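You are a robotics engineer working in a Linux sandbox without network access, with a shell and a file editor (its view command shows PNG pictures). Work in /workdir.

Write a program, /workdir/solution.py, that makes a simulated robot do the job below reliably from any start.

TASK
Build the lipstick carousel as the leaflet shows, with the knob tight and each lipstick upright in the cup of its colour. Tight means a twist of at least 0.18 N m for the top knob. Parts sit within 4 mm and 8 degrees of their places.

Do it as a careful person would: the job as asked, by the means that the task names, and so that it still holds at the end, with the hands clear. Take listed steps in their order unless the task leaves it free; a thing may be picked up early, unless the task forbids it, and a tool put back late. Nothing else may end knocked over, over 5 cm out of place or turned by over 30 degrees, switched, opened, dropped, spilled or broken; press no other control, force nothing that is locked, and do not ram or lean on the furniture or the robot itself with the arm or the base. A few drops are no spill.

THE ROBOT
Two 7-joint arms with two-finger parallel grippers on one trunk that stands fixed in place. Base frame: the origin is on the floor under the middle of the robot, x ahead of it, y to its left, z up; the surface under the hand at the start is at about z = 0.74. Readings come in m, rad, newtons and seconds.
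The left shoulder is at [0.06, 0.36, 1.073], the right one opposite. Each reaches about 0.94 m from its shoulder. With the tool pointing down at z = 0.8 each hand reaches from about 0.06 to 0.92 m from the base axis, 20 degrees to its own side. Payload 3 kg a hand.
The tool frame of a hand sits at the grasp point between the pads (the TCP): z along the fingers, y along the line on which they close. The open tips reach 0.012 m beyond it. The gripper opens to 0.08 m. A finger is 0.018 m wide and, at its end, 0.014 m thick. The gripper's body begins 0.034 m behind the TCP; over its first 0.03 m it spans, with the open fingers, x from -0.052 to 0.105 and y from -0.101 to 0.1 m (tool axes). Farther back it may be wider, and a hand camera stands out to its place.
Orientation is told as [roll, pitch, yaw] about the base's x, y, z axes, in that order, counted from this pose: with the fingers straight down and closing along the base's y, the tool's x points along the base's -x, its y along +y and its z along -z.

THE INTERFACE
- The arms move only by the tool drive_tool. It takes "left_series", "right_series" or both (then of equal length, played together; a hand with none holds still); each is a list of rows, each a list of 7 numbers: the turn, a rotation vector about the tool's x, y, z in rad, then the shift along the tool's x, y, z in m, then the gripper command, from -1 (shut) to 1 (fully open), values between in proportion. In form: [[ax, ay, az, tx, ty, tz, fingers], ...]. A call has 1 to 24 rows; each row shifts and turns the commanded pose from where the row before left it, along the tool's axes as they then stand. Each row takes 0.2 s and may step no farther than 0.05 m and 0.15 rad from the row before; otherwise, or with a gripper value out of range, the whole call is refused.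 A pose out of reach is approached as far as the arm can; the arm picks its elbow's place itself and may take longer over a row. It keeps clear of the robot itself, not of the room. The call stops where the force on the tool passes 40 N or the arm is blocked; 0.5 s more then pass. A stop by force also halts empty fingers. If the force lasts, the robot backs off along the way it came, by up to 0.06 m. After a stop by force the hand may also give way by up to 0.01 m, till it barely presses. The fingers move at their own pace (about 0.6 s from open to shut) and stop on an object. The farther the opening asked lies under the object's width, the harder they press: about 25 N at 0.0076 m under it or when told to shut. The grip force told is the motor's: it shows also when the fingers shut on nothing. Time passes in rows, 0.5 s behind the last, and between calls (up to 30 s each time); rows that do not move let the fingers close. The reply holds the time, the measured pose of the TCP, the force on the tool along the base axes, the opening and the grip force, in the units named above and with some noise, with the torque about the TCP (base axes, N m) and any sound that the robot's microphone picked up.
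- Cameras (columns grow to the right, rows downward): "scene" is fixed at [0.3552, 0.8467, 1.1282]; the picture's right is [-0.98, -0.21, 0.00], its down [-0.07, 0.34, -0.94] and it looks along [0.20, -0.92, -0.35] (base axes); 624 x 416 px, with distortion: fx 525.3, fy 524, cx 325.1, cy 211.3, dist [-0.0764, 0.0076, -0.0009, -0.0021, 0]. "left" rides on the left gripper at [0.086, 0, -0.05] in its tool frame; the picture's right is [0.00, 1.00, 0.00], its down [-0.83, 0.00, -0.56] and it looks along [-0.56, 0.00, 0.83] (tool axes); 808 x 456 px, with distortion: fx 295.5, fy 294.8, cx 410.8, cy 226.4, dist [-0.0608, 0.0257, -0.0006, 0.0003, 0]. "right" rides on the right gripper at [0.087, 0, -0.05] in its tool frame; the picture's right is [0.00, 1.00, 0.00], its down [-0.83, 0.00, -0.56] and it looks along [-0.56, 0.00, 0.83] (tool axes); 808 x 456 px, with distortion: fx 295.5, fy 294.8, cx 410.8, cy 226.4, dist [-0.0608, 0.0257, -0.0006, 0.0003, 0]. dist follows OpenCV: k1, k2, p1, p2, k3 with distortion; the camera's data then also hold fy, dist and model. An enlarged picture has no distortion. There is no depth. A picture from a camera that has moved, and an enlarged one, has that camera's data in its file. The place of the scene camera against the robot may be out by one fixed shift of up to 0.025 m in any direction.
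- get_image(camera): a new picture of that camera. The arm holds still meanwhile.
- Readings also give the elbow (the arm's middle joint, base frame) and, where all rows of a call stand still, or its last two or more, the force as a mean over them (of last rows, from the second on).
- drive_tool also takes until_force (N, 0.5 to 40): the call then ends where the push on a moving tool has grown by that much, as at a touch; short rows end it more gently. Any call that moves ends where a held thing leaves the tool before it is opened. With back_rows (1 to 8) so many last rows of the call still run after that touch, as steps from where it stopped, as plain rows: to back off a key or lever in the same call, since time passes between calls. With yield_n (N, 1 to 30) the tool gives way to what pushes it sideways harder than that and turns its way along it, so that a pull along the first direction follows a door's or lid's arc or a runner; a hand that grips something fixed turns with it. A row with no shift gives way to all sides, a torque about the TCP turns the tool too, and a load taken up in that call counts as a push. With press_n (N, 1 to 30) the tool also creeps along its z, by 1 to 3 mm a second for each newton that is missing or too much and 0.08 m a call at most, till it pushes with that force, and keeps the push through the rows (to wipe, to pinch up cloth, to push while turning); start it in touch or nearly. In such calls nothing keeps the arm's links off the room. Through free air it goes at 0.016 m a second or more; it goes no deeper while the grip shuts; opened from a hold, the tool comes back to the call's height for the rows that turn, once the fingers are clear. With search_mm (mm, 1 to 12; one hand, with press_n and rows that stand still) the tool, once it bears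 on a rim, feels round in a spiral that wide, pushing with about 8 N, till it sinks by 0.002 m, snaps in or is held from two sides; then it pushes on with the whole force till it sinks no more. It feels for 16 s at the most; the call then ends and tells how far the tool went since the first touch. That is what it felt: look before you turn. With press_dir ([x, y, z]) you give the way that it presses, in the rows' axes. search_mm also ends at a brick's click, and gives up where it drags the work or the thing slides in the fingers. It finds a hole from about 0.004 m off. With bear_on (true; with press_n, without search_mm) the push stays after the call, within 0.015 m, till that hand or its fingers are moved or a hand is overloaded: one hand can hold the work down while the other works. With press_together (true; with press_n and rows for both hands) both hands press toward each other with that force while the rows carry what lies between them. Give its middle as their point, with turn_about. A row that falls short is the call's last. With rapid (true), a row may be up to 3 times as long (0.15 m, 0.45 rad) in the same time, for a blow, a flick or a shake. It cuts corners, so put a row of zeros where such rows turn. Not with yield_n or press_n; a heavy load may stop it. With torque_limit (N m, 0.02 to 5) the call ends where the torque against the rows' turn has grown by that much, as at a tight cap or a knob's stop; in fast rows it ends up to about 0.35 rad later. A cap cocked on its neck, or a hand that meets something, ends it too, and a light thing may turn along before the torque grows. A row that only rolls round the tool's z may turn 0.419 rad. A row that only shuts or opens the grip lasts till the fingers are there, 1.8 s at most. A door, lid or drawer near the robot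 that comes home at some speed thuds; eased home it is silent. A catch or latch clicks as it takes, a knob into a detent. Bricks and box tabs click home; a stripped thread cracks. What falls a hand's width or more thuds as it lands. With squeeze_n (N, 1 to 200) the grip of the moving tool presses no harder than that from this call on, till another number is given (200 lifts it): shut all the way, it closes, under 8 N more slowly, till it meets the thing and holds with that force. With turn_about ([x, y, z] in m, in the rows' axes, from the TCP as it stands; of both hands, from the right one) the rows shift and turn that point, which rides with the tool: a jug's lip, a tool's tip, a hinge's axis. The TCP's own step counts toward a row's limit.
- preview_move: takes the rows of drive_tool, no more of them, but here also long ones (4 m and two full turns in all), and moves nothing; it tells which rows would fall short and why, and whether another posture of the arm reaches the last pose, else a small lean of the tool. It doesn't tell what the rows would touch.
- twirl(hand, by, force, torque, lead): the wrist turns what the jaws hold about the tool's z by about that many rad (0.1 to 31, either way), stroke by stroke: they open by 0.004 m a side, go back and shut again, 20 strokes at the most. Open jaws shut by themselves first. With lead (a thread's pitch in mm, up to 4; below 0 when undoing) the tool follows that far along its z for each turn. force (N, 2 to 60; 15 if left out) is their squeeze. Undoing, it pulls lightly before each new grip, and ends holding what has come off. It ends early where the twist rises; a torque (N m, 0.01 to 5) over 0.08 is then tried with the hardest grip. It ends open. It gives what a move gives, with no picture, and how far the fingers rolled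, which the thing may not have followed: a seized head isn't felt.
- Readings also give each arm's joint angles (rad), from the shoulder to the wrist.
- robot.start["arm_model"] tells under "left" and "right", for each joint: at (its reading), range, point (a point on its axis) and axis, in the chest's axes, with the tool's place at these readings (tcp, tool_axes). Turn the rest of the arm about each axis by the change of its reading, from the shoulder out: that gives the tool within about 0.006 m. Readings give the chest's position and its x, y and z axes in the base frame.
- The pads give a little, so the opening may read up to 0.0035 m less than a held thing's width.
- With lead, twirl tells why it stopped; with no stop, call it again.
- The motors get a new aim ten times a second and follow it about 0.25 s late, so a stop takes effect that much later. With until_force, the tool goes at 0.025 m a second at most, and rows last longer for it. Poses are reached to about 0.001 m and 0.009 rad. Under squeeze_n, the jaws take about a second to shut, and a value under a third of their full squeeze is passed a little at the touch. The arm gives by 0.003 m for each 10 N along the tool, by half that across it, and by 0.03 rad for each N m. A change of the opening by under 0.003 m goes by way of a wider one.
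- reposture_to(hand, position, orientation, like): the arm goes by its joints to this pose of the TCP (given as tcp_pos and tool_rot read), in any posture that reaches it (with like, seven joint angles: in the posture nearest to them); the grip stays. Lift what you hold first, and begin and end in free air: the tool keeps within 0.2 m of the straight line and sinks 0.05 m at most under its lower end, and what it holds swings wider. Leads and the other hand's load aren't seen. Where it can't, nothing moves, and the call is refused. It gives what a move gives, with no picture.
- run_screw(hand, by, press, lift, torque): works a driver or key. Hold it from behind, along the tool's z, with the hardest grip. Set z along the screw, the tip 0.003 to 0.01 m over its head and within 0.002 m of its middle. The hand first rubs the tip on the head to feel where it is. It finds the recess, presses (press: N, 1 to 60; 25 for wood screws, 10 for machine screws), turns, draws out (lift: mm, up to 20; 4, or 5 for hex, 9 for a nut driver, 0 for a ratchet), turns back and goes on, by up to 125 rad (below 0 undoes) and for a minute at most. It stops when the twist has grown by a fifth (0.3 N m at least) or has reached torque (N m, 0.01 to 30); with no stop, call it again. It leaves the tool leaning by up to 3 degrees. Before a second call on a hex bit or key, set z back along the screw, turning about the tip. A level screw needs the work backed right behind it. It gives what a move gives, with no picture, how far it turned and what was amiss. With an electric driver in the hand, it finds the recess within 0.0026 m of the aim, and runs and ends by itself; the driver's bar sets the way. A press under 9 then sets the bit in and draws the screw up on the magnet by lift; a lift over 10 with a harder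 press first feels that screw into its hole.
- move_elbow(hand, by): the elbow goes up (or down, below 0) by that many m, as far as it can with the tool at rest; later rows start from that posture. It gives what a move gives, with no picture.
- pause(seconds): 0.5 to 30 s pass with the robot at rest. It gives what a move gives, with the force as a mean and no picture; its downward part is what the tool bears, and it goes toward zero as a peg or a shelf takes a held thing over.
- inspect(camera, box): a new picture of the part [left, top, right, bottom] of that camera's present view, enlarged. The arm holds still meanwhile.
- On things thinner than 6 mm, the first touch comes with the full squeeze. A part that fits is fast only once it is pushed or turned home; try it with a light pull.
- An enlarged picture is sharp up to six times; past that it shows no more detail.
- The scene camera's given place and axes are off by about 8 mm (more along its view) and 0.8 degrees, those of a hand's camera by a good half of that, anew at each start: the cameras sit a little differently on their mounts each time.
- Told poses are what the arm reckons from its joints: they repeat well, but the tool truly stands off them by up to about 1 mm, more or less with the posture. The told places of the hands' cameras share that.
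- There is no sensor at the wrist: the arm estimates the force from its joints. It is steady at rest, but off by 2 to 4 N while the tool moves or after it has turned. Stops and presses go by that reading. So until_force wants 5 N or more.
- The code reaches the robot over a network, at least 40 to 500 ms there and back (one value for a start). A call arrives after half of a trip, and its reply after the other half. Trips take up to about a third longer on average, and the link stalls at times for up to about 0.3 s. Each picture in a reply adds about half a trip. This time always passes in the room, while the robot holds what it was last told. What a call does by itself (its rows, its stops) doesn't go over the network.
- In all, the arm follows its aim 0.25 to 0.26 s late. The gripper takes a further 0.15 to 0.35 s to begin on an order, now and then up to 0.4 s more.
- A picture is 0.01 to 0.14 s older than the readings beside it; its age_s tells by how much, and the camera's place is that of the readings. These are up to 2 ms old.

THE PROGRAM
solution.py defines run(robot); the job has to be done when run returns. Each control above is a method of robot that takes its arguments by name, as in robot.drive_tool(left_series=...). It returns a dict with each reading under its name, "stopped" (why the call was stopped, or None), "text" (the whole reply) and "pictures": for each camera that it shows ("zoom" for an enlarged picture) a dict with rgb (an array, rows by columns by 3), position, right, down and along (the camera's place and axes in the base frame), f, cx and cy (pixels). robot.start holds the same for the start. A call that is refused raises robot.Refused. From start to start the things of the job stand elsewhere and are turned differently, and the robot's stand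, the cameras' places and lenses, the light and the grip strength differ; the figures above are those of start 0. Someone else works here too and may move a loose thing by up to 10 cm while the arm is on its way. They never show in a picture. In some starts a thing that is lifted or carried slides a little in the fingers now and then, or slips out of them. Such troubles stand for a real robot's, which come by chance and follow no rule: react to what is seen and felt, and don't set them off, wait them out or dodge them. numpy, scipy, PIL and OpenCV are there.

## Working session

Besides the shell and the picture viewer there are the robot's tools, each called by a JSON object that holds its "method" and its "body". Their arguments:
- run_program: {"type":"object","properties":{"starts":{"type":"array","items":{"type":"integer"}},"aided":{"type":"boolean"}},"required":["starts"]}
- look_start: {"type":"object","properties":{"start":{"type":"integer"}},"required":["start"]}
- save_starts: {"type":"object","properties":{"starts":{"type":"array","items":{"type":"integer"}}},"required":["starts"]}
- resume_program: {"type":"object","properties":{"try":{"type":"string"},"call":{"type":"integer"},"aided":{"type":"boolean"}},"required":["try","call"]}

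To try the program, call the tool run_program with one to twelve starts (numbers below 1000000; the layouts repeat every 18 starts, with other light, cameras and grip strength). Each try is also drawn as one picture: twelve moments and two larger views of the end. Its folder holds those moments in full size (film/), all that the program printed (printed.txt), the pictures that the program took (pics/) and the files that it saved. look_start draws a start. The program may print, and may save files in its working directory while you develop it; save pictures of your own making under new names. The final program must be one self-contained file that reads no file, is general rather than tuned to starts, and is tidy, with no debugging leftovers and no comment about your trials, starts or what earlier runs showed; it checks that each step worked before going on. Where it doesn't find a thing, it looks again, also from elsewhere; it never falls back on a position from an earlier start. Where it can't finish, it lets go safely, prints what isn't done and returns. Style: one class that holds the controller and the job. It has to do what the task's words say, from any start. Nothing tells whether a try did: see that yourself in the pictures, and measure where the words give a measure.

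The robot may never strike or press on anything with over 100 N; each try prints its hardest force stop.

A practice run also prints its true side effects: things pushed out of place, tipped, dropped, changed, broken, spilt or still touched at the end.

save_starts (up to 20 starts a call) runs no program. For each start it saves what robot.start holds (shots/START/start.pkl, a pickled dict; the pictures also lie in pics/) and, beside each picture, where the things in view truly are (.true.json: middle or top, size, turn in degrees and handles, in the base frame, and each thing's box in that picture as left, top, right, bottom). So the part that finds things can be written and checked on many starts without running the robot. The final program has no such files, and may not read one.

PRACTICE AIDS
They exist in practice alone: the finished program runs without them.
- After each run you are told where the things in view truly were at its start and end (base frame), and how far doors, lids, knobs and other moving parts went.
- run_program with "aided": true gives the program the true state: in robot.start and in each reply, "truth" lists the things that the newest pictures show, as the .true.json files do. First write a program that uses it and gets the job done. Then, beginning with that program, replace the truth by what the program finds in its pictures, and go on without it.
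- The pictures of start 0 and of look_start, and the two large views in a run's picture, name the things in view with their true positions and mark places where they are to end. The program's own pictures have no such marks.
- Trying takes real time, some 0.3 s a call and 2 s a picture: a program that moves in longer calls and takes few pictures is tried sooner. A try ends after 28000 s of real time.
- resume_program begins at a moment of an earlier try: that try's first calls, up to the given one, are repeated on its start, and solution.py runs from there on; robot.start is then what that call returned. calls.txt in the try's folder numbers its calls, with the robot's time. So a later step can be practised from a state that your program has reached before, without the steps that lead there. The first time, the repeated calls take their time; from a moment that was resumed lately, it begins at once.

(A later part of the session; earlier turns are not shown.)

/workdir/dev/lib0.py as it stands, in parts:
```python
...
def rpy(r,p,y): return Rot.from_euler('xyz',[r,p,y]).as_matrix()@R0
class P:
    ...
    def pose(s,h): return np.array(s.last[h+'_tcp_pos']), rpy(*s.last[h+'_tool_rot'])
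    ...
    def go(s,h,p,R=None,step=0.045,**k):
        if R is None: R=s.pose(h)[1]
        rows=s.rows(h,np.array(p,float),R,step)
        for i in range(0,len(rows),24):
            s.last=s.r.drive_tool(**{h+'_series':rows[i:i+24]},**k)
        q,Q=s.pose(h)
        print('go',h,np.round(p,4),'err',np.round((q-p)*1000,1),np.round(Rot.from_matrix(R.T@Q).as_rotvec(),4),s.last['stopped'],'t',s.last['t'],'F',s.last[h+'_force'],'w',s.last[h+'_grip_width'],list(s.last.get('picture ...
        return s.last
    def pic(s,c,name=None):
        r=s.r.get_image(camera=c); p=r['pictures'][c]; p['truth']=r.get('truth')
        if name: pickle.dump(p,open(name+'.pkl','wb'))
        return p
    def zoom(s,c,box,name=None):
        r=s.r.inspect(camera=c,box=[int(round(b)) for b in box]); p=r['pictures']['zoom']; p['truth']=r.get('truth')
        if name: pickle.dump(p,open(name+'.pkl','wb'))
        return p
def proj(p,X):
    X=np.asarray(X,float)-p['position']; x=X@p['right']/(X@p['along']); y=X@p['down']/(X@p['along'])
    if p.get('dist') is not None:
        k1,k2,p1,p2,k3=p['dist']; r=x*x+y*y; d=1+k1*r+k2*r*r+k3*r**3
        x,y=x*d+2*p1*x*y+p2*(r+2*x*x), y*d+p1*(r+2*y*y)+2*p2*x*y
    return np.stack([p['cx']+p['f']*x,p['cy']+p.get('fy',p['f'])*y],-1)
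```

```bash
cd /workdir; ls runs/*/ runs/002*/pics; cut -c1-900 runs/002*/printed.txt; cat runs/002*/calls.txt | cut -c1-300
```

```text
runs/002_start0/:
calls.txt
film
film.png
pics
printed.txt
solution.py

runs/002_start0/pics:
000_left.json
000_left.png
000_right.json
000_right.png
000_scene.json
000_scene.png
002_left.json
002_left.png
003_zoom.json
003_zoom.png
004_zoom.json
004_zoom.png
005_zoom.json
005_zoom.png
007_zoom.json
007_zoom.png
008_zoom.json
008_zoom.png
009_zoom.json
009_zoom.png
[{'name': 'carousel base', 'centre': [0.641, -0.056, 0.822], 'size': [0.124, 0.124, 0.164], 'yaw': -89.0, 'tilt': 0, 'foot_top_z': [0.74, 0.904]}, {'name': 'divider', 'centre': [0.543, -0.38, 0.766], 'size': [0.062, 0.004, 0.042], 'yaw': -90.0, 'tilt': 0, 'foot_top_z': [0.745, 0.787]}, {'name': 'divider', 'centre': [0.581, -0.38, 0.766], 'size': [0.062, 0.004, 0.042], 'yaw': -90.0, 'tilt': 0, 'foot_top_z': [0.745, 0.787]}, {'name': 'divider', 'centre': [0.619, -0.38, 0.766], 'size': [0.062, 0.004, 0.042], 'yaw': -90.0, 'tilt': 0, 'foot_top_z': [0.745, 0.787]}, {'name': 'divider', 'centre': [0.657, -0.38, 0.766], 'size': [0.062, 0.004, 0.042], 'yaw': -90.0, 'tilt': 0, 'foot_top_z': [0.745, 0.787]}, {'name': 'new red lipstick', 'centre': [0.689, -0.237, 0.781], 'size': [0.019, 0.019, 0.072], 'yaw': 163.0, 'tilt': 0, 'foot_top_z': [0.745, 0.817]}, {'name': 'new orange lipstick', 'centre': [
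go left [0.68 0.02 1.  ] err [0.2 0.6 0.2] [0.0034 0.     0.0009] None t 2.5 F [0.2, -0.2, 0.1] w 0.08 []
t: 2.5
left_tcp_pos: [0.6802, 0.0206, 1.0002]
left_tool_rot: [-0.003, -0.45, -0.001]
left_force: [0.2, -0.2, 0.1]
left_wrist_torque: [0.04, 0.0, 0.05]
left_grip_width: 0.08
left_grip_force: 0.1
left_joint angles: [0.456, 0.394, 0.07, 1.843, -0.466, 0.553, 0.867]
left_elbow: [0.2351, 0.268, 1.333]
right_tcp_pos: [0.4489, -0.3019, 1.0003]
right_tool_rot: [0.0, 0.002, 0.002]
right_force: [-1.8, 0.4, 0.9]
right_wrist_torque: [-0.11, -0.28, 0.04]
right_grip_width: 0.08
right_grip_force: 0.1
right_joint angles: [0.066, -0.374, 0.084, 2.66, 0.04, 0.857, 0.117]
right_elbow: [0.0211, -0.3559, 1.3969]
left joints allow a turn about the tool's z of: [4.712, -2.094]
chest position: [-0.0001, 0.0, 1.0728]
chest axes: [[1.0, 0.0, 0.0], [0.0, 1.0, 0.0], [0.0, 0.0, 1.0]]
dict_keys(['stopped', 'text', 't', 'left_tcp_pos', 'left_tool_rot', 'left_force', 'left_wrist_torque', 'left_grip_width', 'left_grip_force', 'left_joint angles', 'left_elbow', 'right_tcp_pos', 'right_tool_rot', 'right_force', 'right_wrist_torque', 'right_grip_width', 'right_grip_force', 'right_joint angles', 'right_elbow', "left joints allow a turn about the tool's z of", 'chest position', 'chest axes', 'truth', 'pictures'])
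{'position': array([0.5793, 0.019 , 1.0071]), 'right': array([ 0.0014,  1.    , -0.0022]), 'down': array([0.4998, 0.0013, 0.8661]), 'along': array([ 0.8661, -0.0023, -0.4998]), 'f': 383.2, 'cx': 405.2, 'cy': 222.3, 'age_s': 0.049, 'rgb': (455, 808, 3), 'truth': [{'name': 'carousel base', 'centre': [0.641, -0.056, 0.822], 'size': [0.124, 0.124, 0.164], 'yaw': -89.0, 'tilt': 0, 'foot_top_z': [0.74, 0.904]}, {'name': 'divider', 'centre': [0.543, -0.38, 0.766], 'size': [0.062, 0.004, 0.042], 'yaw': -90.0, 'tilt': 0, 'foot_top_z': [0.745, 0.787]}, {'name': 'divider', 'centre': [0.581, -0.38, 0.766], 'size': [0.062, 0.004, 0.042], 'yaw': -90.0, 'tilt': 0, 'foot_top_z': [0.745, 0.787]}, {'name': 'divider', 'centre': [0.619, -0.38, 0.766], 'size': [0.062, 0.004, 0.042], 'yaw': -90.0, 'tilt': 0, 'foot_top_z': [0.745, 0.787]}, {'name': 'divider', 'centre': [0.657, -0.38, 0.766], 'size': [0.062, 0.
7.50 times; it has an f, cx and cy of its own dict_keys(['stopped', 'text', '7.50 times; it has an f, cx and cy of its own', 'truth', 'pictures']) (455, 808, 3)
1 2.5 s drive_tool
2 3.0 s get_image
3 3.8 s inspect
4 4.5 s inspect
5 5.3 s inspect
6 6.0 s inspect
7 6.8 s inspect
8 7.5 s inspect
```

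View /workdir/runs/002_start0/pics/002_left.png

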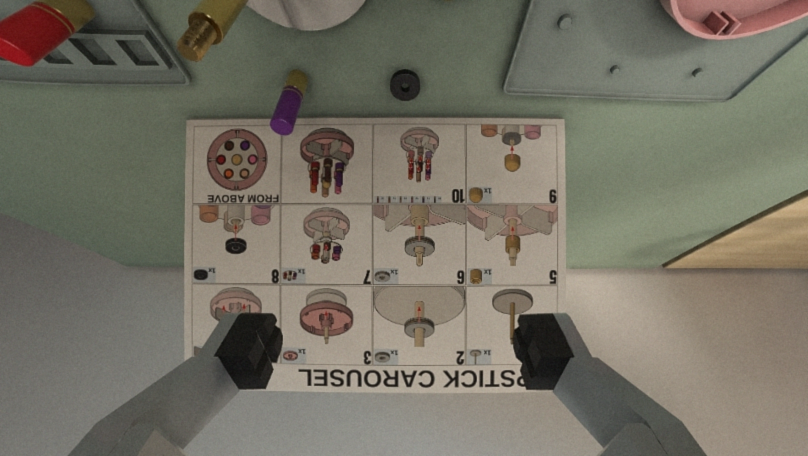

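```bash
cd /workdir; cat > dev/mont.py <<'E'
import sys
from PIL import Image, ImageDraw
def mont(files,out,cols=2,rot=True,scale=1.0,label=True):
    ims=[Image.open(f) if isinstance(f,str) else Image.fromarray(f) for f in files]
    if rot: ims=[i.rotate(180) for i in ims]
    w=int(max(i.size[0] for i in ims)*scale);h=int(max(i.size[1] for i in ims)*scale)
    W=Image.new('RGB',(w*cols,h*((len(ims)+cols-1)//cols)))
    for k,i in enumerate(ims):
        i=i.convert('RGB').resize((int(i.size[0]*scale),int(i.size[1]*scale)),Image.LANCZOS)
        if label and isinstance(files[k],str): ImageDraw.Draw(i).text((3,3),files[k].split('/')[-1],fill=(255,255,0))
        W.paste(i,(w*(k%cols),h*(k//cols)))
    W.save(out)
if __name__=='__main__':
    mont(sys.argv[5:],sys.argv[1],int(sys.argv[2]),int(sys.argv[3]),float(sys.argv[4]))
E
P=runs/002_start0/pics; python3 dev/mont.py my/a.png 2 1 1 $P/008_zoom.png $P/005_zoom.png $P/007_zoom.png $P/004_zoom.png; cat $P/00[3-9]*.json
```

```text
{"position": [0.5793, 0.019, 1.0071], "right": [0.0014, 1.0, -0.0022], "down": [0.4998, 0.0013, 0.8661], "along": [0.8661, -0.0023, -0.4998], "f": 383.2, "cx": 405.2, "cy": 222.3, "age_s": 0.049}{"position": [0.5793, 0.019, 1.0071], "right": [0.0014, 1.0, -0.0022], "down": [0.4998, 0.0012, 0.8661], "along": [0.8661, -0.0023, -0.4998], "f": 722.6, "cx": 633.6, "cy": 420.8, "age_s": 0.043}{"position": [0.5793, 0.019, 1.0071], "right": [0.0014, 1.0, -0.0022], "down": [0.4998, 0.0012, 0.8662], "along": [0.8661, -0.0023, -0.4998], "f": 720.6, "cx": 633.3, "cy": 15.7, "age_s": 0.03}{"position": [0.5793, 0.019, 1.0071], "right": [0.0014, 1.0, -0.0022], "down": [0.4998, 0.0012, 0.8661], "along": [0.8661, -0.0023, -0.4998], "f": 723.6, "cx": 178.4, "cy": 421.0, "age_s": 0.023}{"position": [0.5793, 0.019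, 1.0071], "right": [0.0014, 1.0, -0.0022], "down": [0.4998, 0.0012, 0.8662], "along": [0.8661, -0.0023, -0.4998], "f": 721.3, "cx": 178.7, "cy": 15.7, "age_s": 0.027}{"position": [0.5793, 0.019, 1.0071], "right": [0.0014, 1.0, -0.0022], "down": [0.4998, 0.0012, 0.8661], "along": [0.8661, -0.0023, -0.4998], "f": 2217.5, "cx": 864.3, "cy": 200.1, "age_s": 0.031}
```

View /workdir/my/a.png

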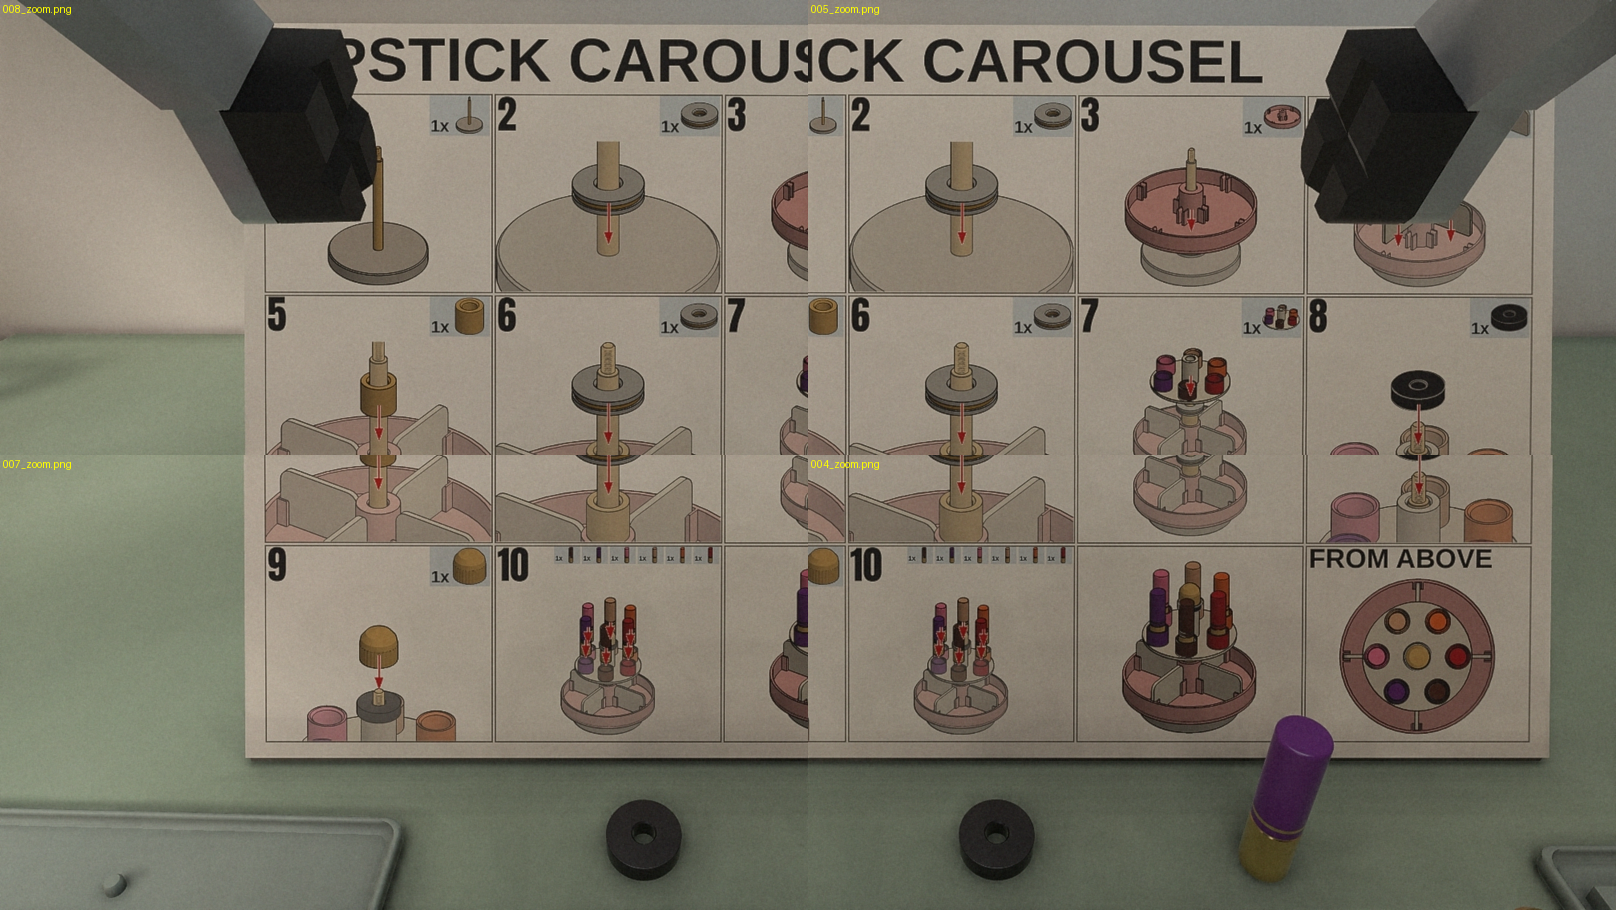

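```bash
cd /workdir; cat >> dev/lib0.py <<'E'
CAM=np.array([0.0865,0,-0.05]); TILT=np.arctan2(0.5615,0.8275)
def look_pose(target,dist,yaw,slant):
    "camera axis through target; slant from the vertical"
    R=rpy(0,TILT-slant,yaw)
    along=R@np.array([-np.sin(TILT),0,np.cos(TILT)])
    c=np.array(target)-dist*along
    return c-R@CAM,R
def zoom_at(s,h,X,half,name=None):
    p,R=s.pose(h); c=s.r.start['pictures'][h]
    cam=dict(c); cam['position']=p+R@CAM; cam['right']=R[:,1]; cam['along']=R@np.array([-np.sin(TILT),0,np.cos(TILT)]); cam['down']=np.cross(cam['along'],cam['right'])
    u=proj(cam,X); d=(np.array(X)-cam['position'])@cam['along']; r=half*c['f']/d
    return s.zoom(h,[max(0,u[0]-r),max(0,u[1]-r),min(808,u[0]+r),min(456,u[1]+r)],name)
E
cat dev/lib0.py - > solution.py <<'E'
def run(robot):
    s=P(robot)
    r=s.go('left',[0.72,-0.05,1.06],rpy(0,-0.45,0))
    s.pic('left')
    s.zoom('left',[230,130,430,280],'leaf4')
    s.zoom('left',[230,20,430,140],'leaf12')
    for h,n,X,half,views in [
        ('left','pink',[0.621,0.268,0.765],0.09,[(0.22,0,0.0),(0.22,0.3,0.6),(0.22,0.8,0.9)]),
        ('left','sleeve',[0.614,0.397,0.751],0.025,[(0.2,0,0.0),(0.2,-0.5,0.6),(0.2,-0.5,1.0)]),
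        ('left','knob',[0.665,0.055,0.751],0.035,[(0.26,-1.2,0.2),(0.26,-1.2,0.9)]),
        ('left','washer',[0.77,0.02,0.745],0.035,[(0.3,-1.2,0.5)]),
        ('left','bearing',[0.505,0.031,0.745],0.03,[(0.25,-1.2,0.1),(0.25,-1.2,0.9)]),
        ('left','post',[0.641,-0.056,0.89],0.025,[(0.2,-1.2,0.9),(0.2,-0.5,0.6),(0.2,-0.5,0.0)]),
        ('left','base',[0.641,-0.056,0.8],0.11,[(0.3,-0.5,0.9)]),
        ('right','cream',[0.583,-0.258,0.765],0.065,[(0.24,0,0.0),(0.24,0,0.6),(0.24,0.8,0.9)]),
        ('right','div',[0.6,-0.38,0.765],0.08,[(0.24,0,0.0),(0.24,0,0.8),(0.24,1.2,0.8)]),
        ]:
        if n=='cream': s.go('left',[0.5,0.3,1.05],rpy(0,0,0))
        for i,(d,yaw,sl) in enumerate(views):
            p,R=look_pose(X,d,yaw,sl)
            if i==0:
                q,Q=s.pose(h); s.go(h,[q[0],q[1],max(q[2],0.97)]); s.go(h,[p[0],p[1],max(p[2],0.97)],R)
            s.go(h,p,R)
            zoom_at(s,h,X,half,f'{n}{i}')
            if n=='pink': zoom_at(s,h,X,0.035,f'{n}{i}hub'); zoom_at(s,h,np.array(X)+[0.07,0,0],0.025,f'{n}{i}rim')
            if n=='div': zoom_at(s,h,[0.543,-0.38,0.766],0.03,f'{n}{i}one')
    s.pic('right','fingers')
    s.zoom('right',[200,280,620,456],'fingersz')
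E
```

```text
(no output)
```

{"method": "run_program", "body": {"starts": [0], "aided": true}}

```text
start 0: the program ran to its end; ended at 105 s after 76 calls; force stops 0; side effects: none; picture: runs/003_start0/film.png
truly, at the start (base frame, m): carousel base middle [0.641, -0.056, 0.822], turned -89.0 degrees; divider middle [0.543, -0.38, 0.766], turned -90.0 degrees; divider middle [0.581, -0.38, 0.766], turned -90.0 degrees; divider middle [0.619, -0.38, 0.766], turned -90.0 degrees; divider middle [0.657, -0.38, 0.766], turned -90.0 degrees; new red lipstick middle [0.689, -0.237, 0.781], turned 163.0 degrees; new orange lipstick middle [0.658, -0.484, 0.776], turned -57.0 degrees; new beige lipstick middle [0.725, -0.48, 0.776], turned 178.0 degrees; new pink lipstick middle [0.481, -0.275, 0.776], turned 79.0 degrees; new purple lipstick middle [0.754, -0.086, 0.776], turned -95.0 degrees; new brown lipstick middle [0.572, -0.469, 0.776], turned -8.0 degrees; thrust bearing middle [0.505, 0.031, 0.744], turned 25.0 degrees; large pink turntable middle [0.621, 0.268, 0.768], turned -92.0 degrees; spacer sleeve middle [0.614, 0.397, 0.751], turned 169.0 degrees; thrust bearing middle [0.483, -0.101, 0.744], turned -105.0 degrees; small cream turntable middle [0.583, -0.258, 0.766], turned -70.0 degrees
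truly, at the end (base frame, m): carousel base middle [0.641, -0.056, 0.822], turned -89.0 degrees; divider middle [0.543, -0.38, 0.766], turned -90.0 degrees; divider middle [0.581, -0.38, 0.766], turned -90.0 degrees; divider middle [0.619, -0.38, 0.766], turned -90.0 degrees; divider middle [0.657, -0.38, 0.766], turned -90.0 degrees; new red lipstick middle [0.689, -0.237, 0.781], turned 163.0 degrees; new orange lipstick middle [0.658, -0.484, 0.776], turned -57.0 degrees; new beige lipstick middle [0.725, -0.48, 0.776], turned 178.0 degrees; new pink lipstick middle [0.481, -0.275, 0.776], turned 79.0 degrees; new purple lipstick middle [0.754, -0.086, 0.776], turned -95.0 degrees; new brown lipstick middle [0.572, -0.469, 0.776], turned -8.0 degrees; thrust bearing middle [0.505, 0.031, 0.744], turned 25.0 degrees; large pink turntable middle [0.621, 0.268, 0.768], turned -92.0 degrees; spacer sleeve middle [0.614, 0.397, 0.751], turned 169.0 degrees; thrust bearing middle [0.483, -0.101, 0.744], turned -105.0 degrees; small cream turntable middle [0.583, -0.258, 0.766], turned -70.0 degrees
0055 0.9086] err [-0.1 -1.  -0.4] [0.0045 0.0048 0.0009] None t 52.8 F [1.9, 2.3, 0.5] w 0.08 []
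go left [0.4694 0.1227 0.8786] err [ 0.6  0.7 -0.1] [ 0.0043 -0.0052  0.001 ] None t 56.0 F [0.9, 0.1, -1.4] w 0.08 []
go left [0.47   0.1234 0.97  ] err [-0.8 -0.6  0. ] [ 0.     0.002 -0.   ] None t 58.4 F [1.1, 0.9, -1.6] w 0.08 []
go left [ 6.196e-01 -9.000e-04  9.925e-01] err [ 1.  -0.   0.9] [ 0.0018  0.0068 -0.0038] None t 60.5 F [0.1, 1.2, -0.7] w 0.08 []
go left [ 6.196e-01 -9.000e-04  9.925e-01] err [-0.2  0.3  0. ] [-0.0079 -0.0052 -0.0029] None t 61.6 F [1.4, 0.6, -1.0] w 0.08 []
go left [ 0.618  -0.0434  1.0054] err [-0.9  0.1 -0.6] [0.004  0.0038 0.006 ] None t 64.6 F [1.7, 0.5, 0.5] w 0.08 []
go left [ 0.6792 -0.0769  1.0001] err [-29.8  16.4   2.3] [-0.0004 -0.2962  0.0009] None t 67.2 F [1.1, 1.1, 0.6] w 0.08 []
go left [ 0.6494 -0.0605  1.0024] err [-0.1 -0.1  0.2] [0. 0. 0.] None t 69.2 F [1.3, 1.2, 0.7] w 0.08 []
go left [0.5203 0.0099 0.97  ] err [-0.3  0.8  0.5] [ 0.0063 -0.0002  0.001 ] None t 71.8 F [1.6, 0.8, -0.6] w 0.08 []
go left [0.5203 0.0099 0.9647] err [ 0.1 -0.3 -0.5] [-0.0011  0.0058  0.0029] None t 73.0 F [0.7, 1.1, 0.3] w 0.08 []
go left [0.5  0.3  1.05] err [-1.2 -0.6  1.2] [-0.    -0.009 -0.001] None t 76.2 F [1.3, -1.2, 0.6] w 0.08 []
go right [ 0.449  -0.3023  1.    ] err [-0.1  0.1  0.1] [0. 0. 0.] None t 77.4 F [-0.9, 0.1, -0.2] w 0.08 []
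go right [ 0.6265 -0.258   0.97  ] err [-0.1 -0.3  0.1] [ 0.0023  0.0028 -0.0033] None t 79.5 F [-2.9, 0.7, 0.2] w 0.08 []
go right [ 0.6265 -0.258   0.9151] err [ 0.4 -0.3  0.5] [-0.0048 -0.0012  0.0041] None t 80.9 F [-1.0, 0.5, 1.5] w 0.08 []
go right [ 0.5342 -0.258   0.9134] err [ 0.4  0.5 -1.1] [-0.003  -0.0022  0.002 ] None t 83.7 F [0.0, 0.4, 1.7] w 0.08 []
go right [ 0.5199 -0.3229  0.8924] err [ 0.1 -0.4  0.9] [ 0.0049 -0.0002 -0.0067] None t 86.9 F [1.3, -1.5, -0.3] w 0.08 []
go right [ 0.52   -0.3233  0.97  ] err [0.3 0.  0. ] [0.0012 0.004  0.0038] None t 89.0 F [0.1, -1.7, -0.7] w 0.08 []
go right [ 0.6435 -0.38    0.97  ] err [0.4 0.3 0.6] [-0.0033  0.0038 -0.0025] None t 91.8 F [-1.6, -0.3, 1.2] w 0.08 []
go right [ 0.6435 -0.38    0.9151] err [-0.9 -0.2 -1.2] [ 0.003   0.0028 -0.    ] None t 93.3 F [-1.2, -0.2, 2.5] w 0.08 []
go right [ 0.5227 -0.38    0.9008] err [ 0.3  0.1 -0.1] [ 0.0016 -0.0052 -0.002 ] None t 97.1 F [1.8, 0.2, 1.7] w 0.08 []
go right [ 0.572  -0.4521  0.9008] err [-0.1  0.3 -1. ] [-0.0028 -0.0022 -0.0039] None t 101.5 F [0.7, -0.8, -0.8] w 0.08 []
```

```bash
cd /workdir; ls runs/003*/ | tr '\n' ' '; cat > dev/mp.py <<'E'
import sys,pickle
sys.path.insert(0,'/workdir/dev')
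from mont import mont
d=sys.argv[1]
mont([pickle.load(open(f'{d}/{n}.pkl','rb'))['rgb'] for n in sys.argv[2:]],'/workdir/my/a.png',2,1,1)
E
python3 dev/mp.py runs/003_start0 leaf4 pink0 pink1 pink1hub pink2hub pink1rim
```

```text
base0.pkl bearing0.pkl bearing1.pkl calls.txt cream0.pkl cream1.pkl cream2.pkl div0.pkl div0one.pkl div1.pkl div1one.pkl div2.pkl div2one.pkl film film.png fingers.pkl fingersz.pkl knob0.pkl knob1.pkl leaf12.pkl leaf4.pkl pics pink0.pkl pink0hub.pkl pink0rim.pkl pink1.pkl pink1hub.pkl pink1rim.pkl pink2.pkl pink2hub.pkl pink2rim.pkl post0.pkl post1.pkl post2.pkl printed.txt sleeve0.pkl sleeve1.pkl sleeve2.pkl solution.py washer0.pkl 
```

View /workdir/my/a.png

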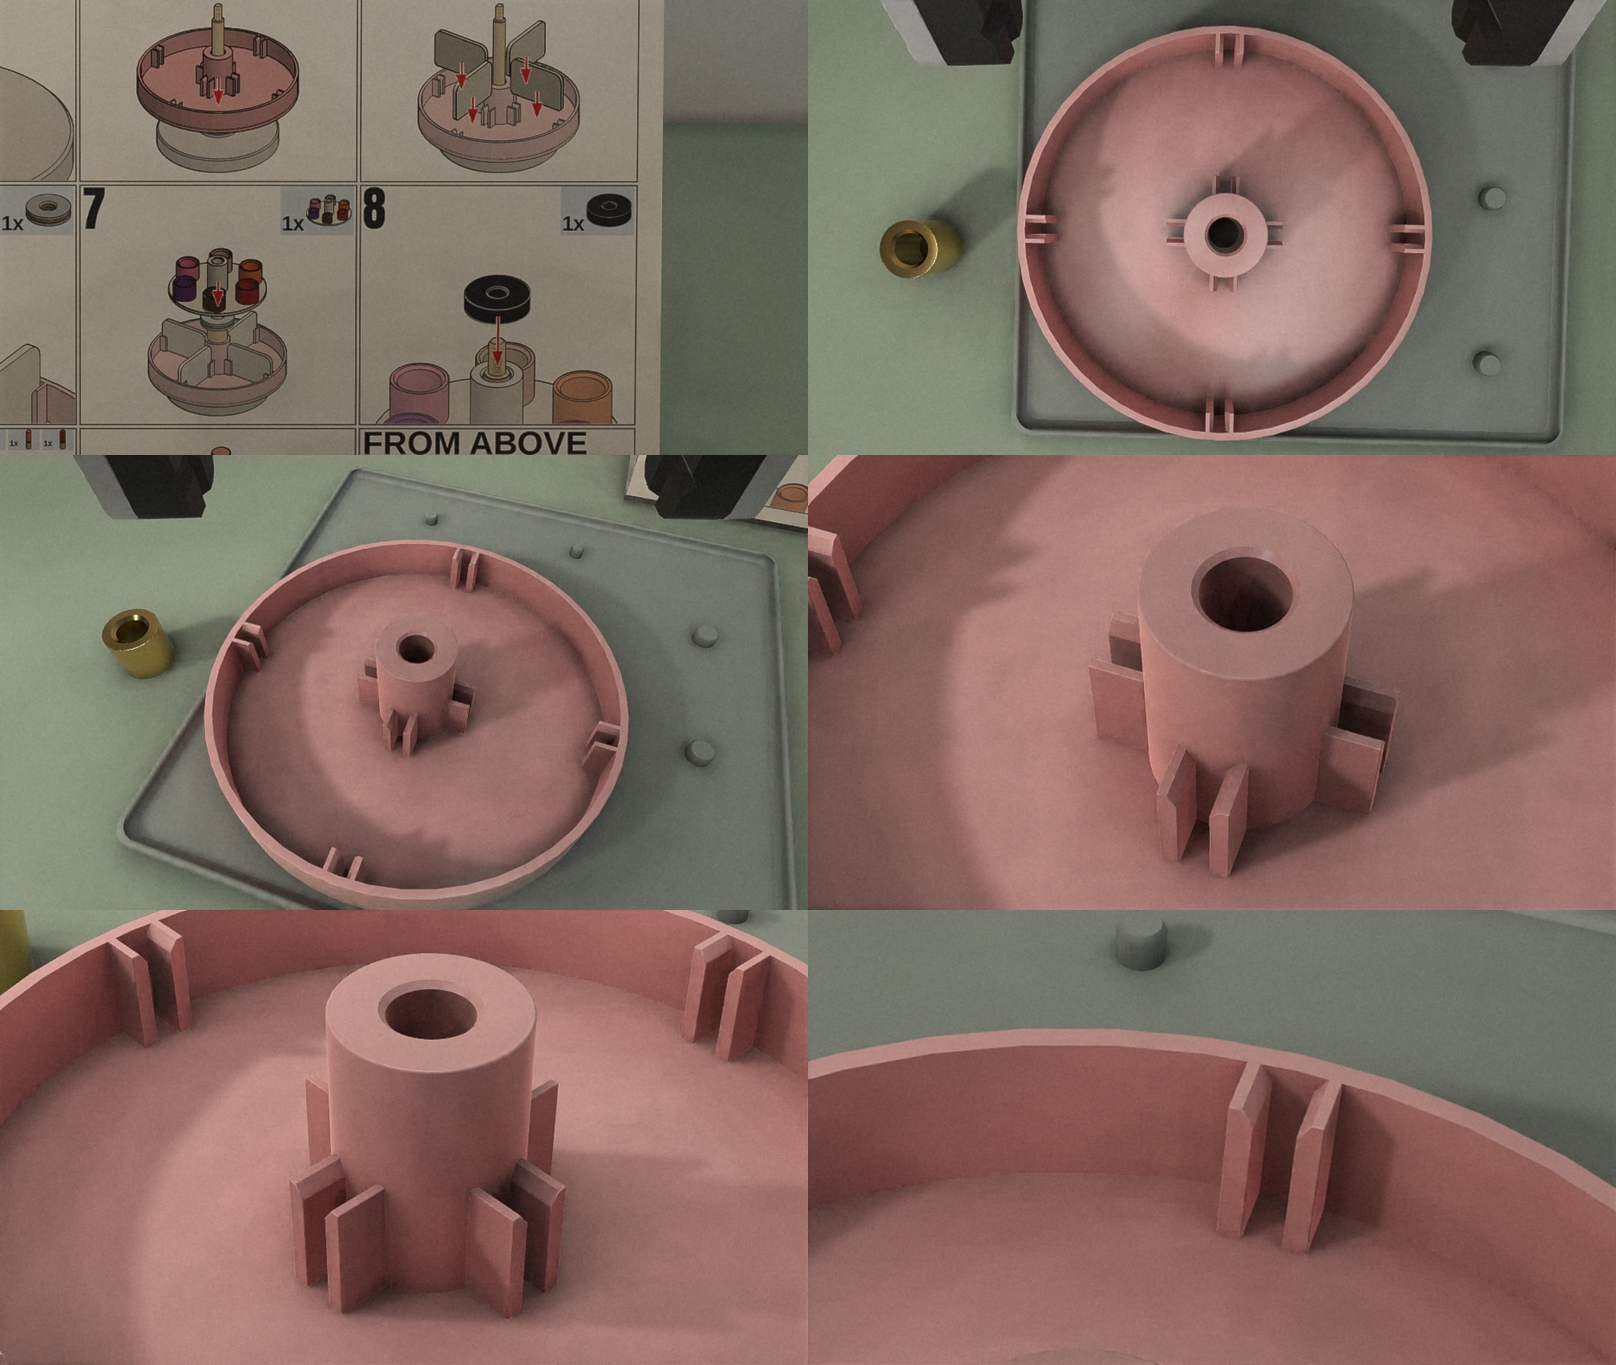

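```bash
cd /workdir; cat > dev/mp.py <<'E'
import sys,pickle
sys.path.insert(0,'/workdir/dev')
from mont import mont
d=sys.argv[1]; crop=int(sys.argv[3])
mont([pickle.load(open(f'{d}/{n}.pkl','rb'))['rgb'][:,crop:808-crop] for n in sys.argv[4:]],'/workdir/my/'+sys.argv[2],3 if crop else 2,1,1)
E
python3 dev/mp.py runs/003_start0 a.png 150 sleeve2 knob0 knob1 washer0 bearing0 bearing1 post0 post1 base0; python3 dev/mp.py runs/003_start0 b.png 130 cream0 cream1 cream2 div0 div1 div2 div0one div1one div2one
```

```text
(no output)
```

View /workdir/my/a.png

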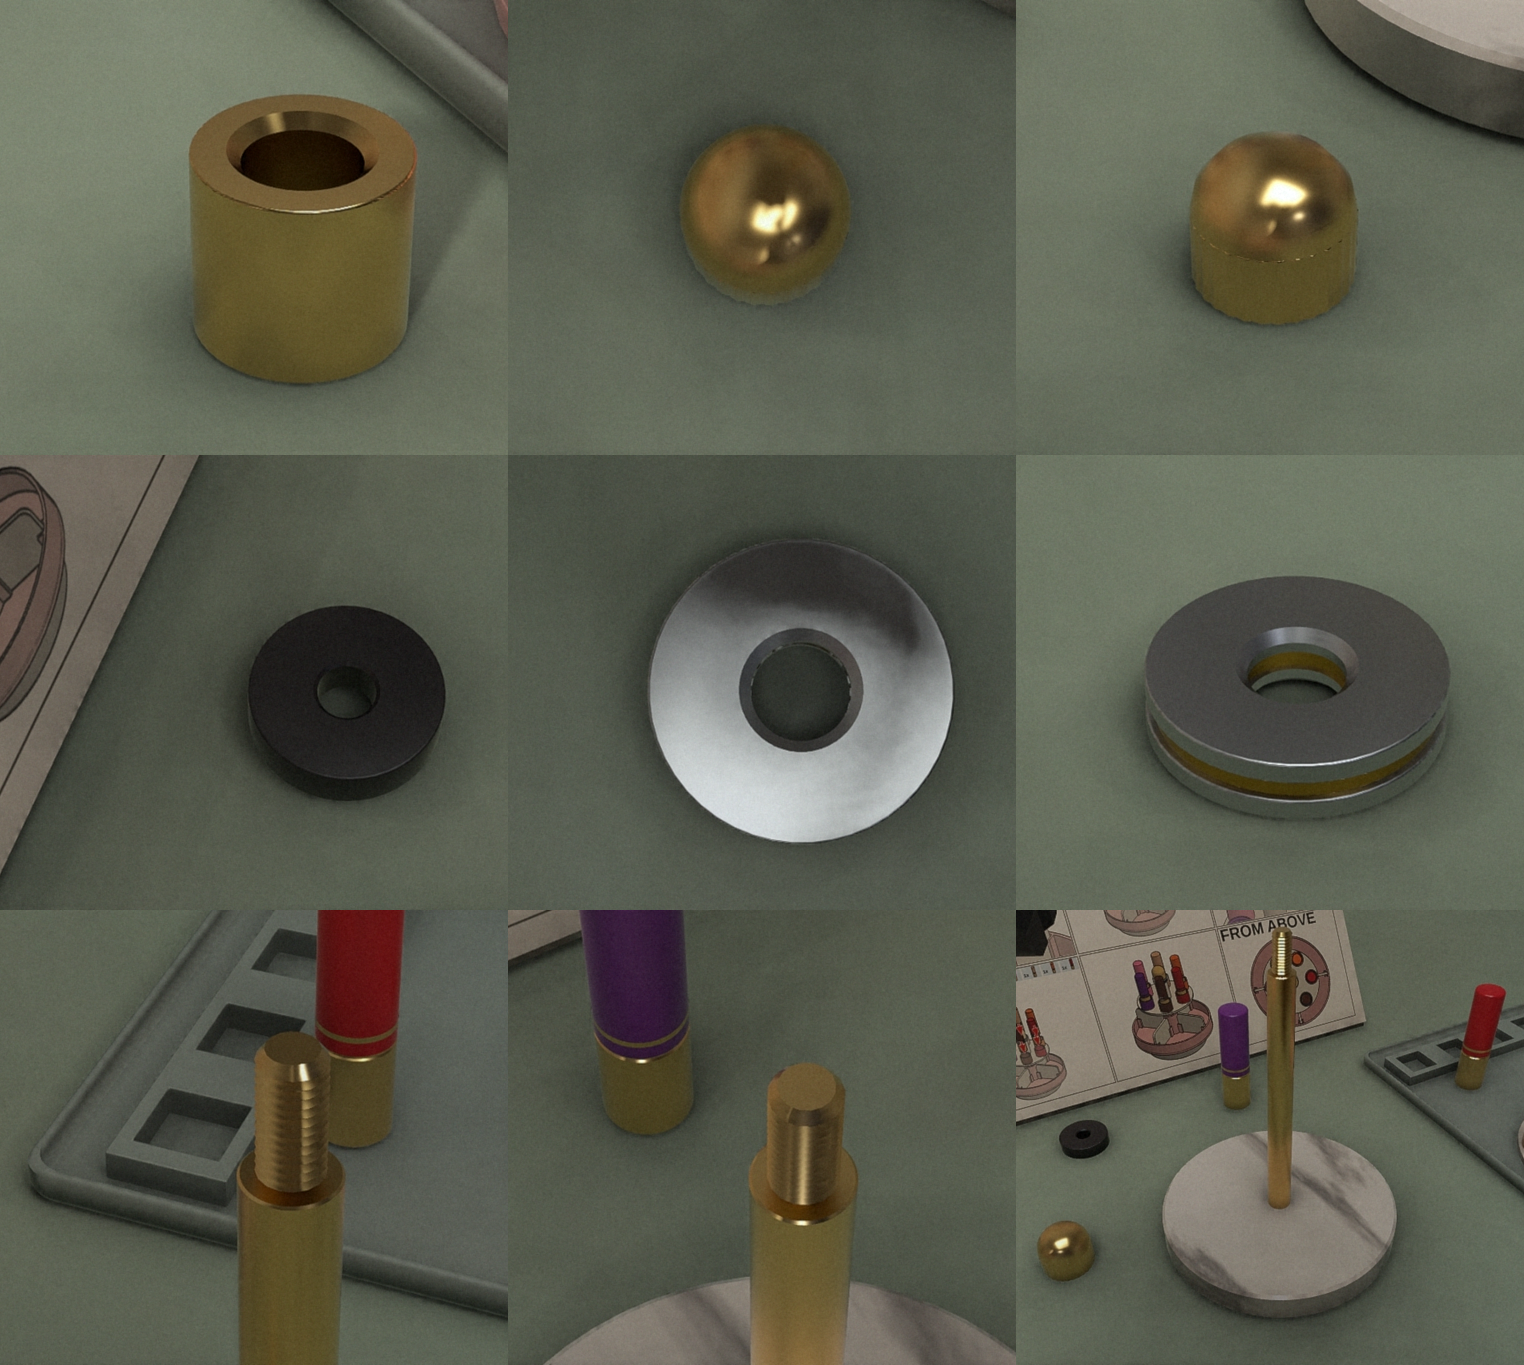

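View /workdir/my/b.png

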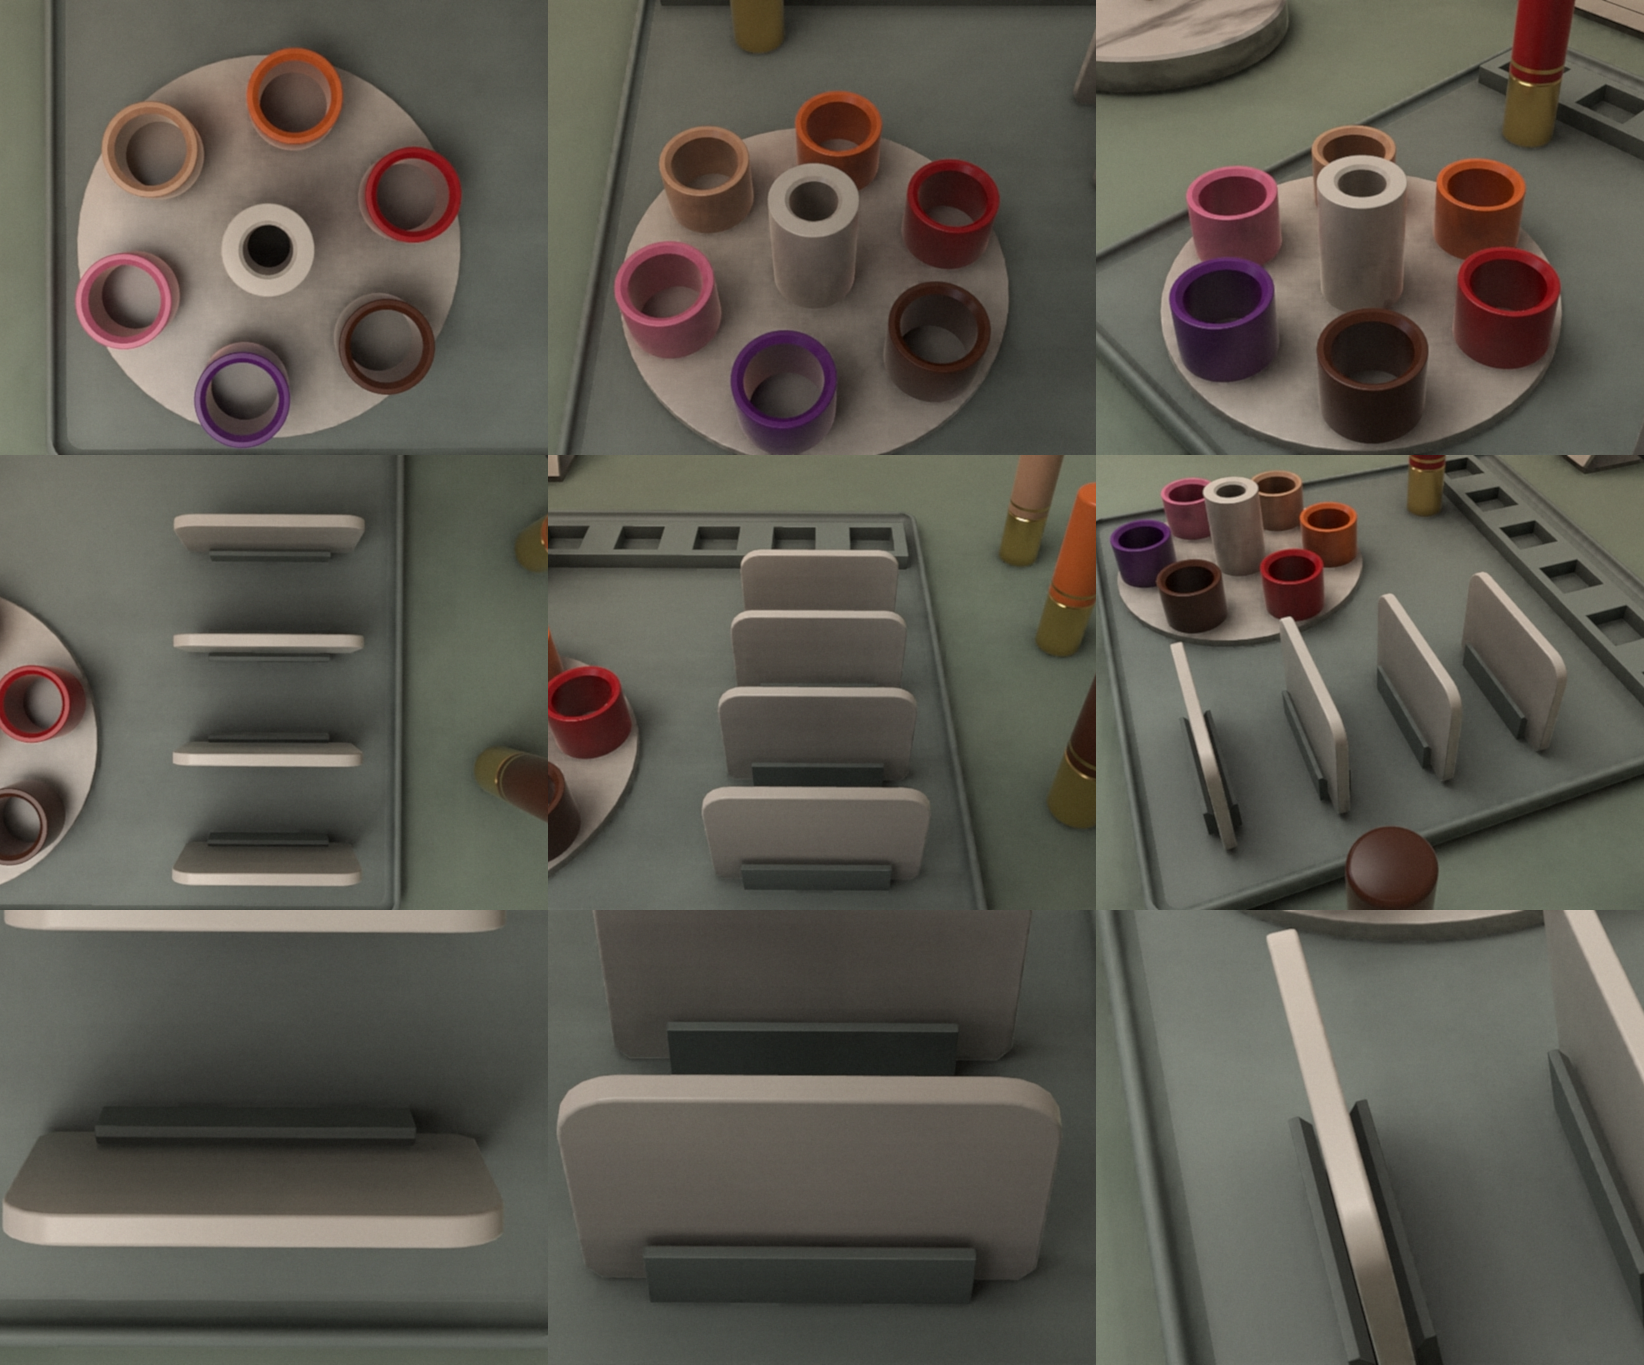

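```bash
cd /workdir; ls -la --time-style=full-iso runs/003_start0 | head -5; ls -la --time-style=full-iso solution.py; python3 dev/mp.py runs/003_start0 a.png 0 fingers fingersz; pip list 2>/dev/null | head -40; which gcc g++ clang
```

```text
total 38104
drwxr-xr-x 4 agent agent    4096 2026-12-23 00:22:34.517725631 +0000 .
drwxr-xr-x 4 agent agent    4096 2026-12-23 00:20:27.601719564 +0000 ..
-rw-r--r-- 1 agent agent 1105543 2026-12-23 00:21:51.562266476 +0000 base0.pkl
-rw-r--r-- 1 agent agent 1105543 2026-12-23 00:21:30.249047637 +0000 bearing0.pkl
-rw-r--r-- 1 agent agent 4410 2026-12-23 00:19:54.187048964 +0000 solution.pywhich: no gcc in (/usr/local/sbin:/usr/local/bin:/usr/sbin:/usr/bin:/sbin:/bin)
which: no g++ in (/usr/local/sbin:/usr/local/bin:/usr/sbin:/usr/bin:/sbin:/bin)
which: no clang in (/usr/local/sbin:/usr/local/bin:/usr/sbin:/usr/bin:/sbin:/bin)
```

View /workdir/my/a.png

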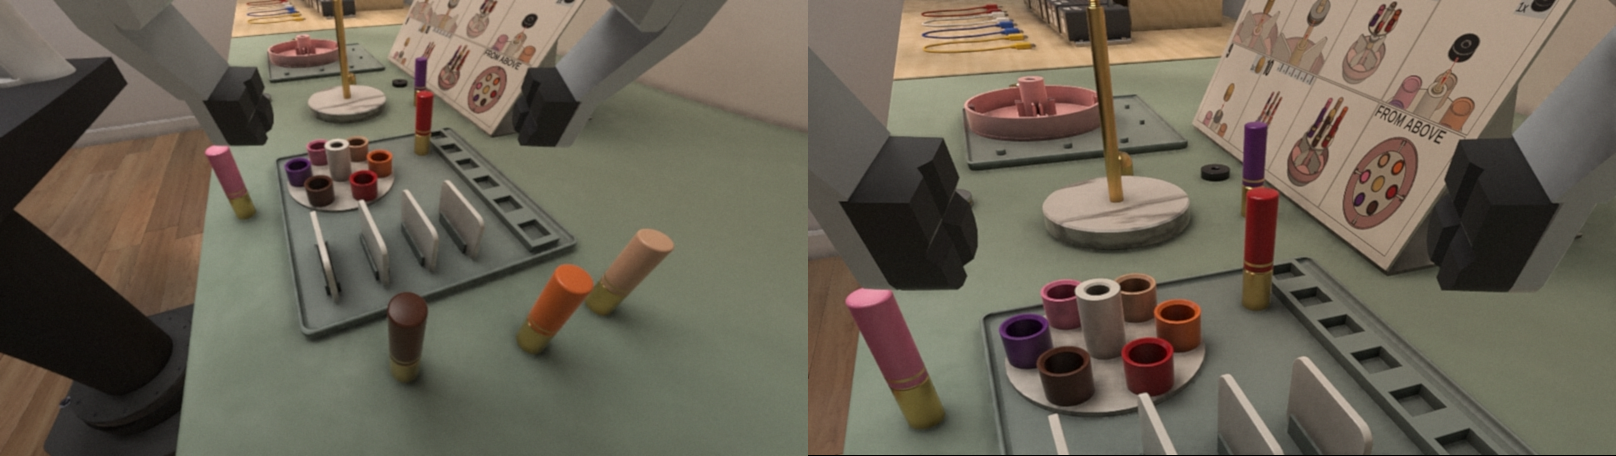

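View /workdir/runs/003_start0/film.png

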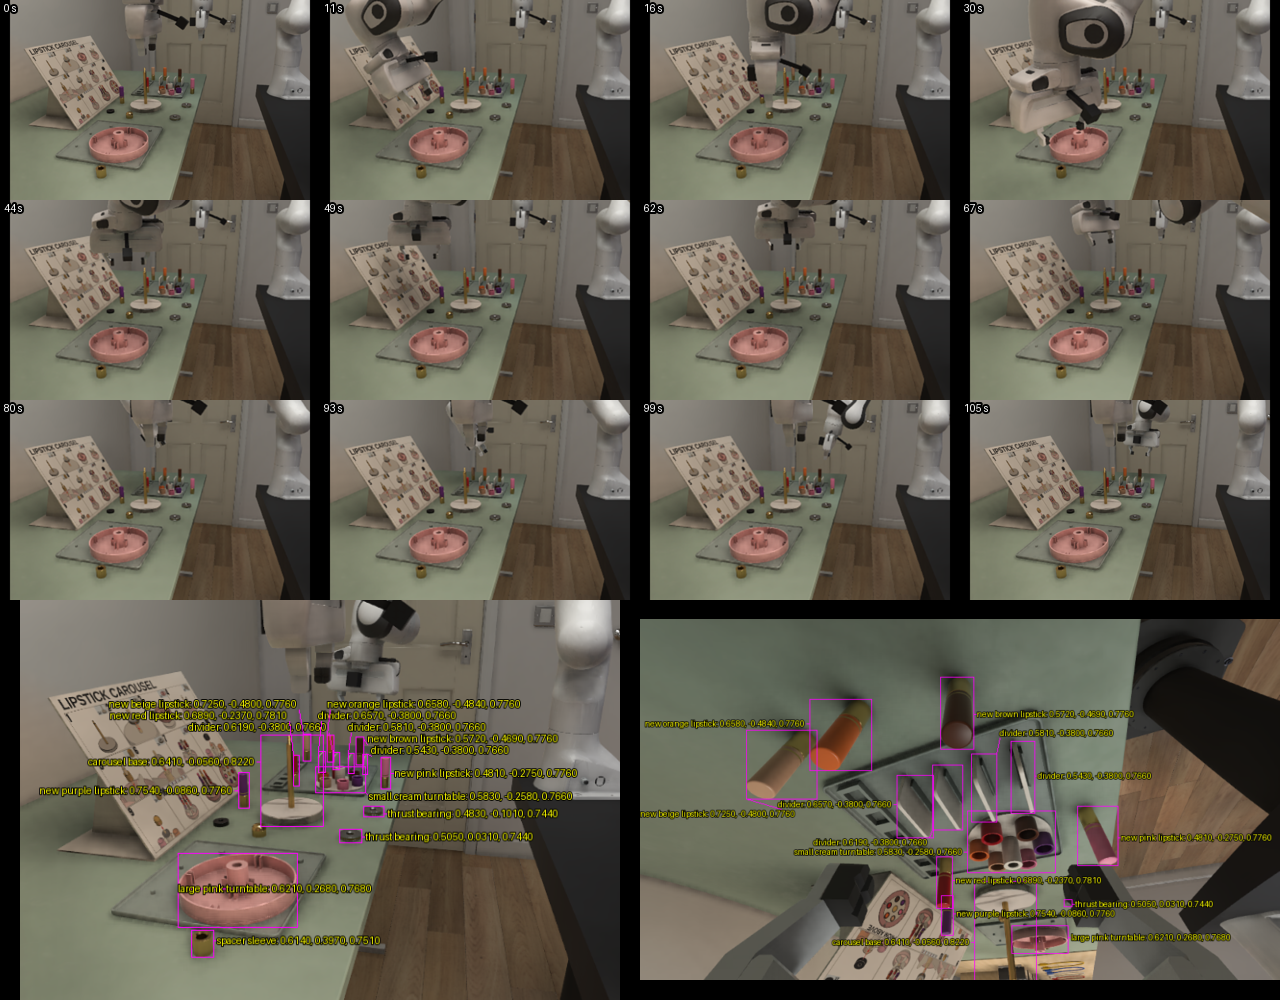

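{"method": "save_starts", "body": {"starts": [18,19,23,41,1005,50023]}}

```text
shots/18: start.pkl, pics/000_scene.true.json, pics/000_right.true.json, pics/000_left.true.json
shots/19: start.pkl, pics/000_scene.true.json, pics/000_right.true.json, pics/000_left.true.json
shots/23: start.pkl, pics/000_scene.true.json, pics/000_right.true.json, pics/000_left.true.json
shots/41: start.pkl, pics/000_scene.true.json, pics/000_right.true.json, pics/000_left.true.json
shots/1005: start.pkl, pics/000_scene.true.json, pics/000_right.true.json, pics/000_left.true.json
shots/50023: start.pkl, pics/000_scene.true.json, pics/000_right.true.json, pics/000_left.true.json
```

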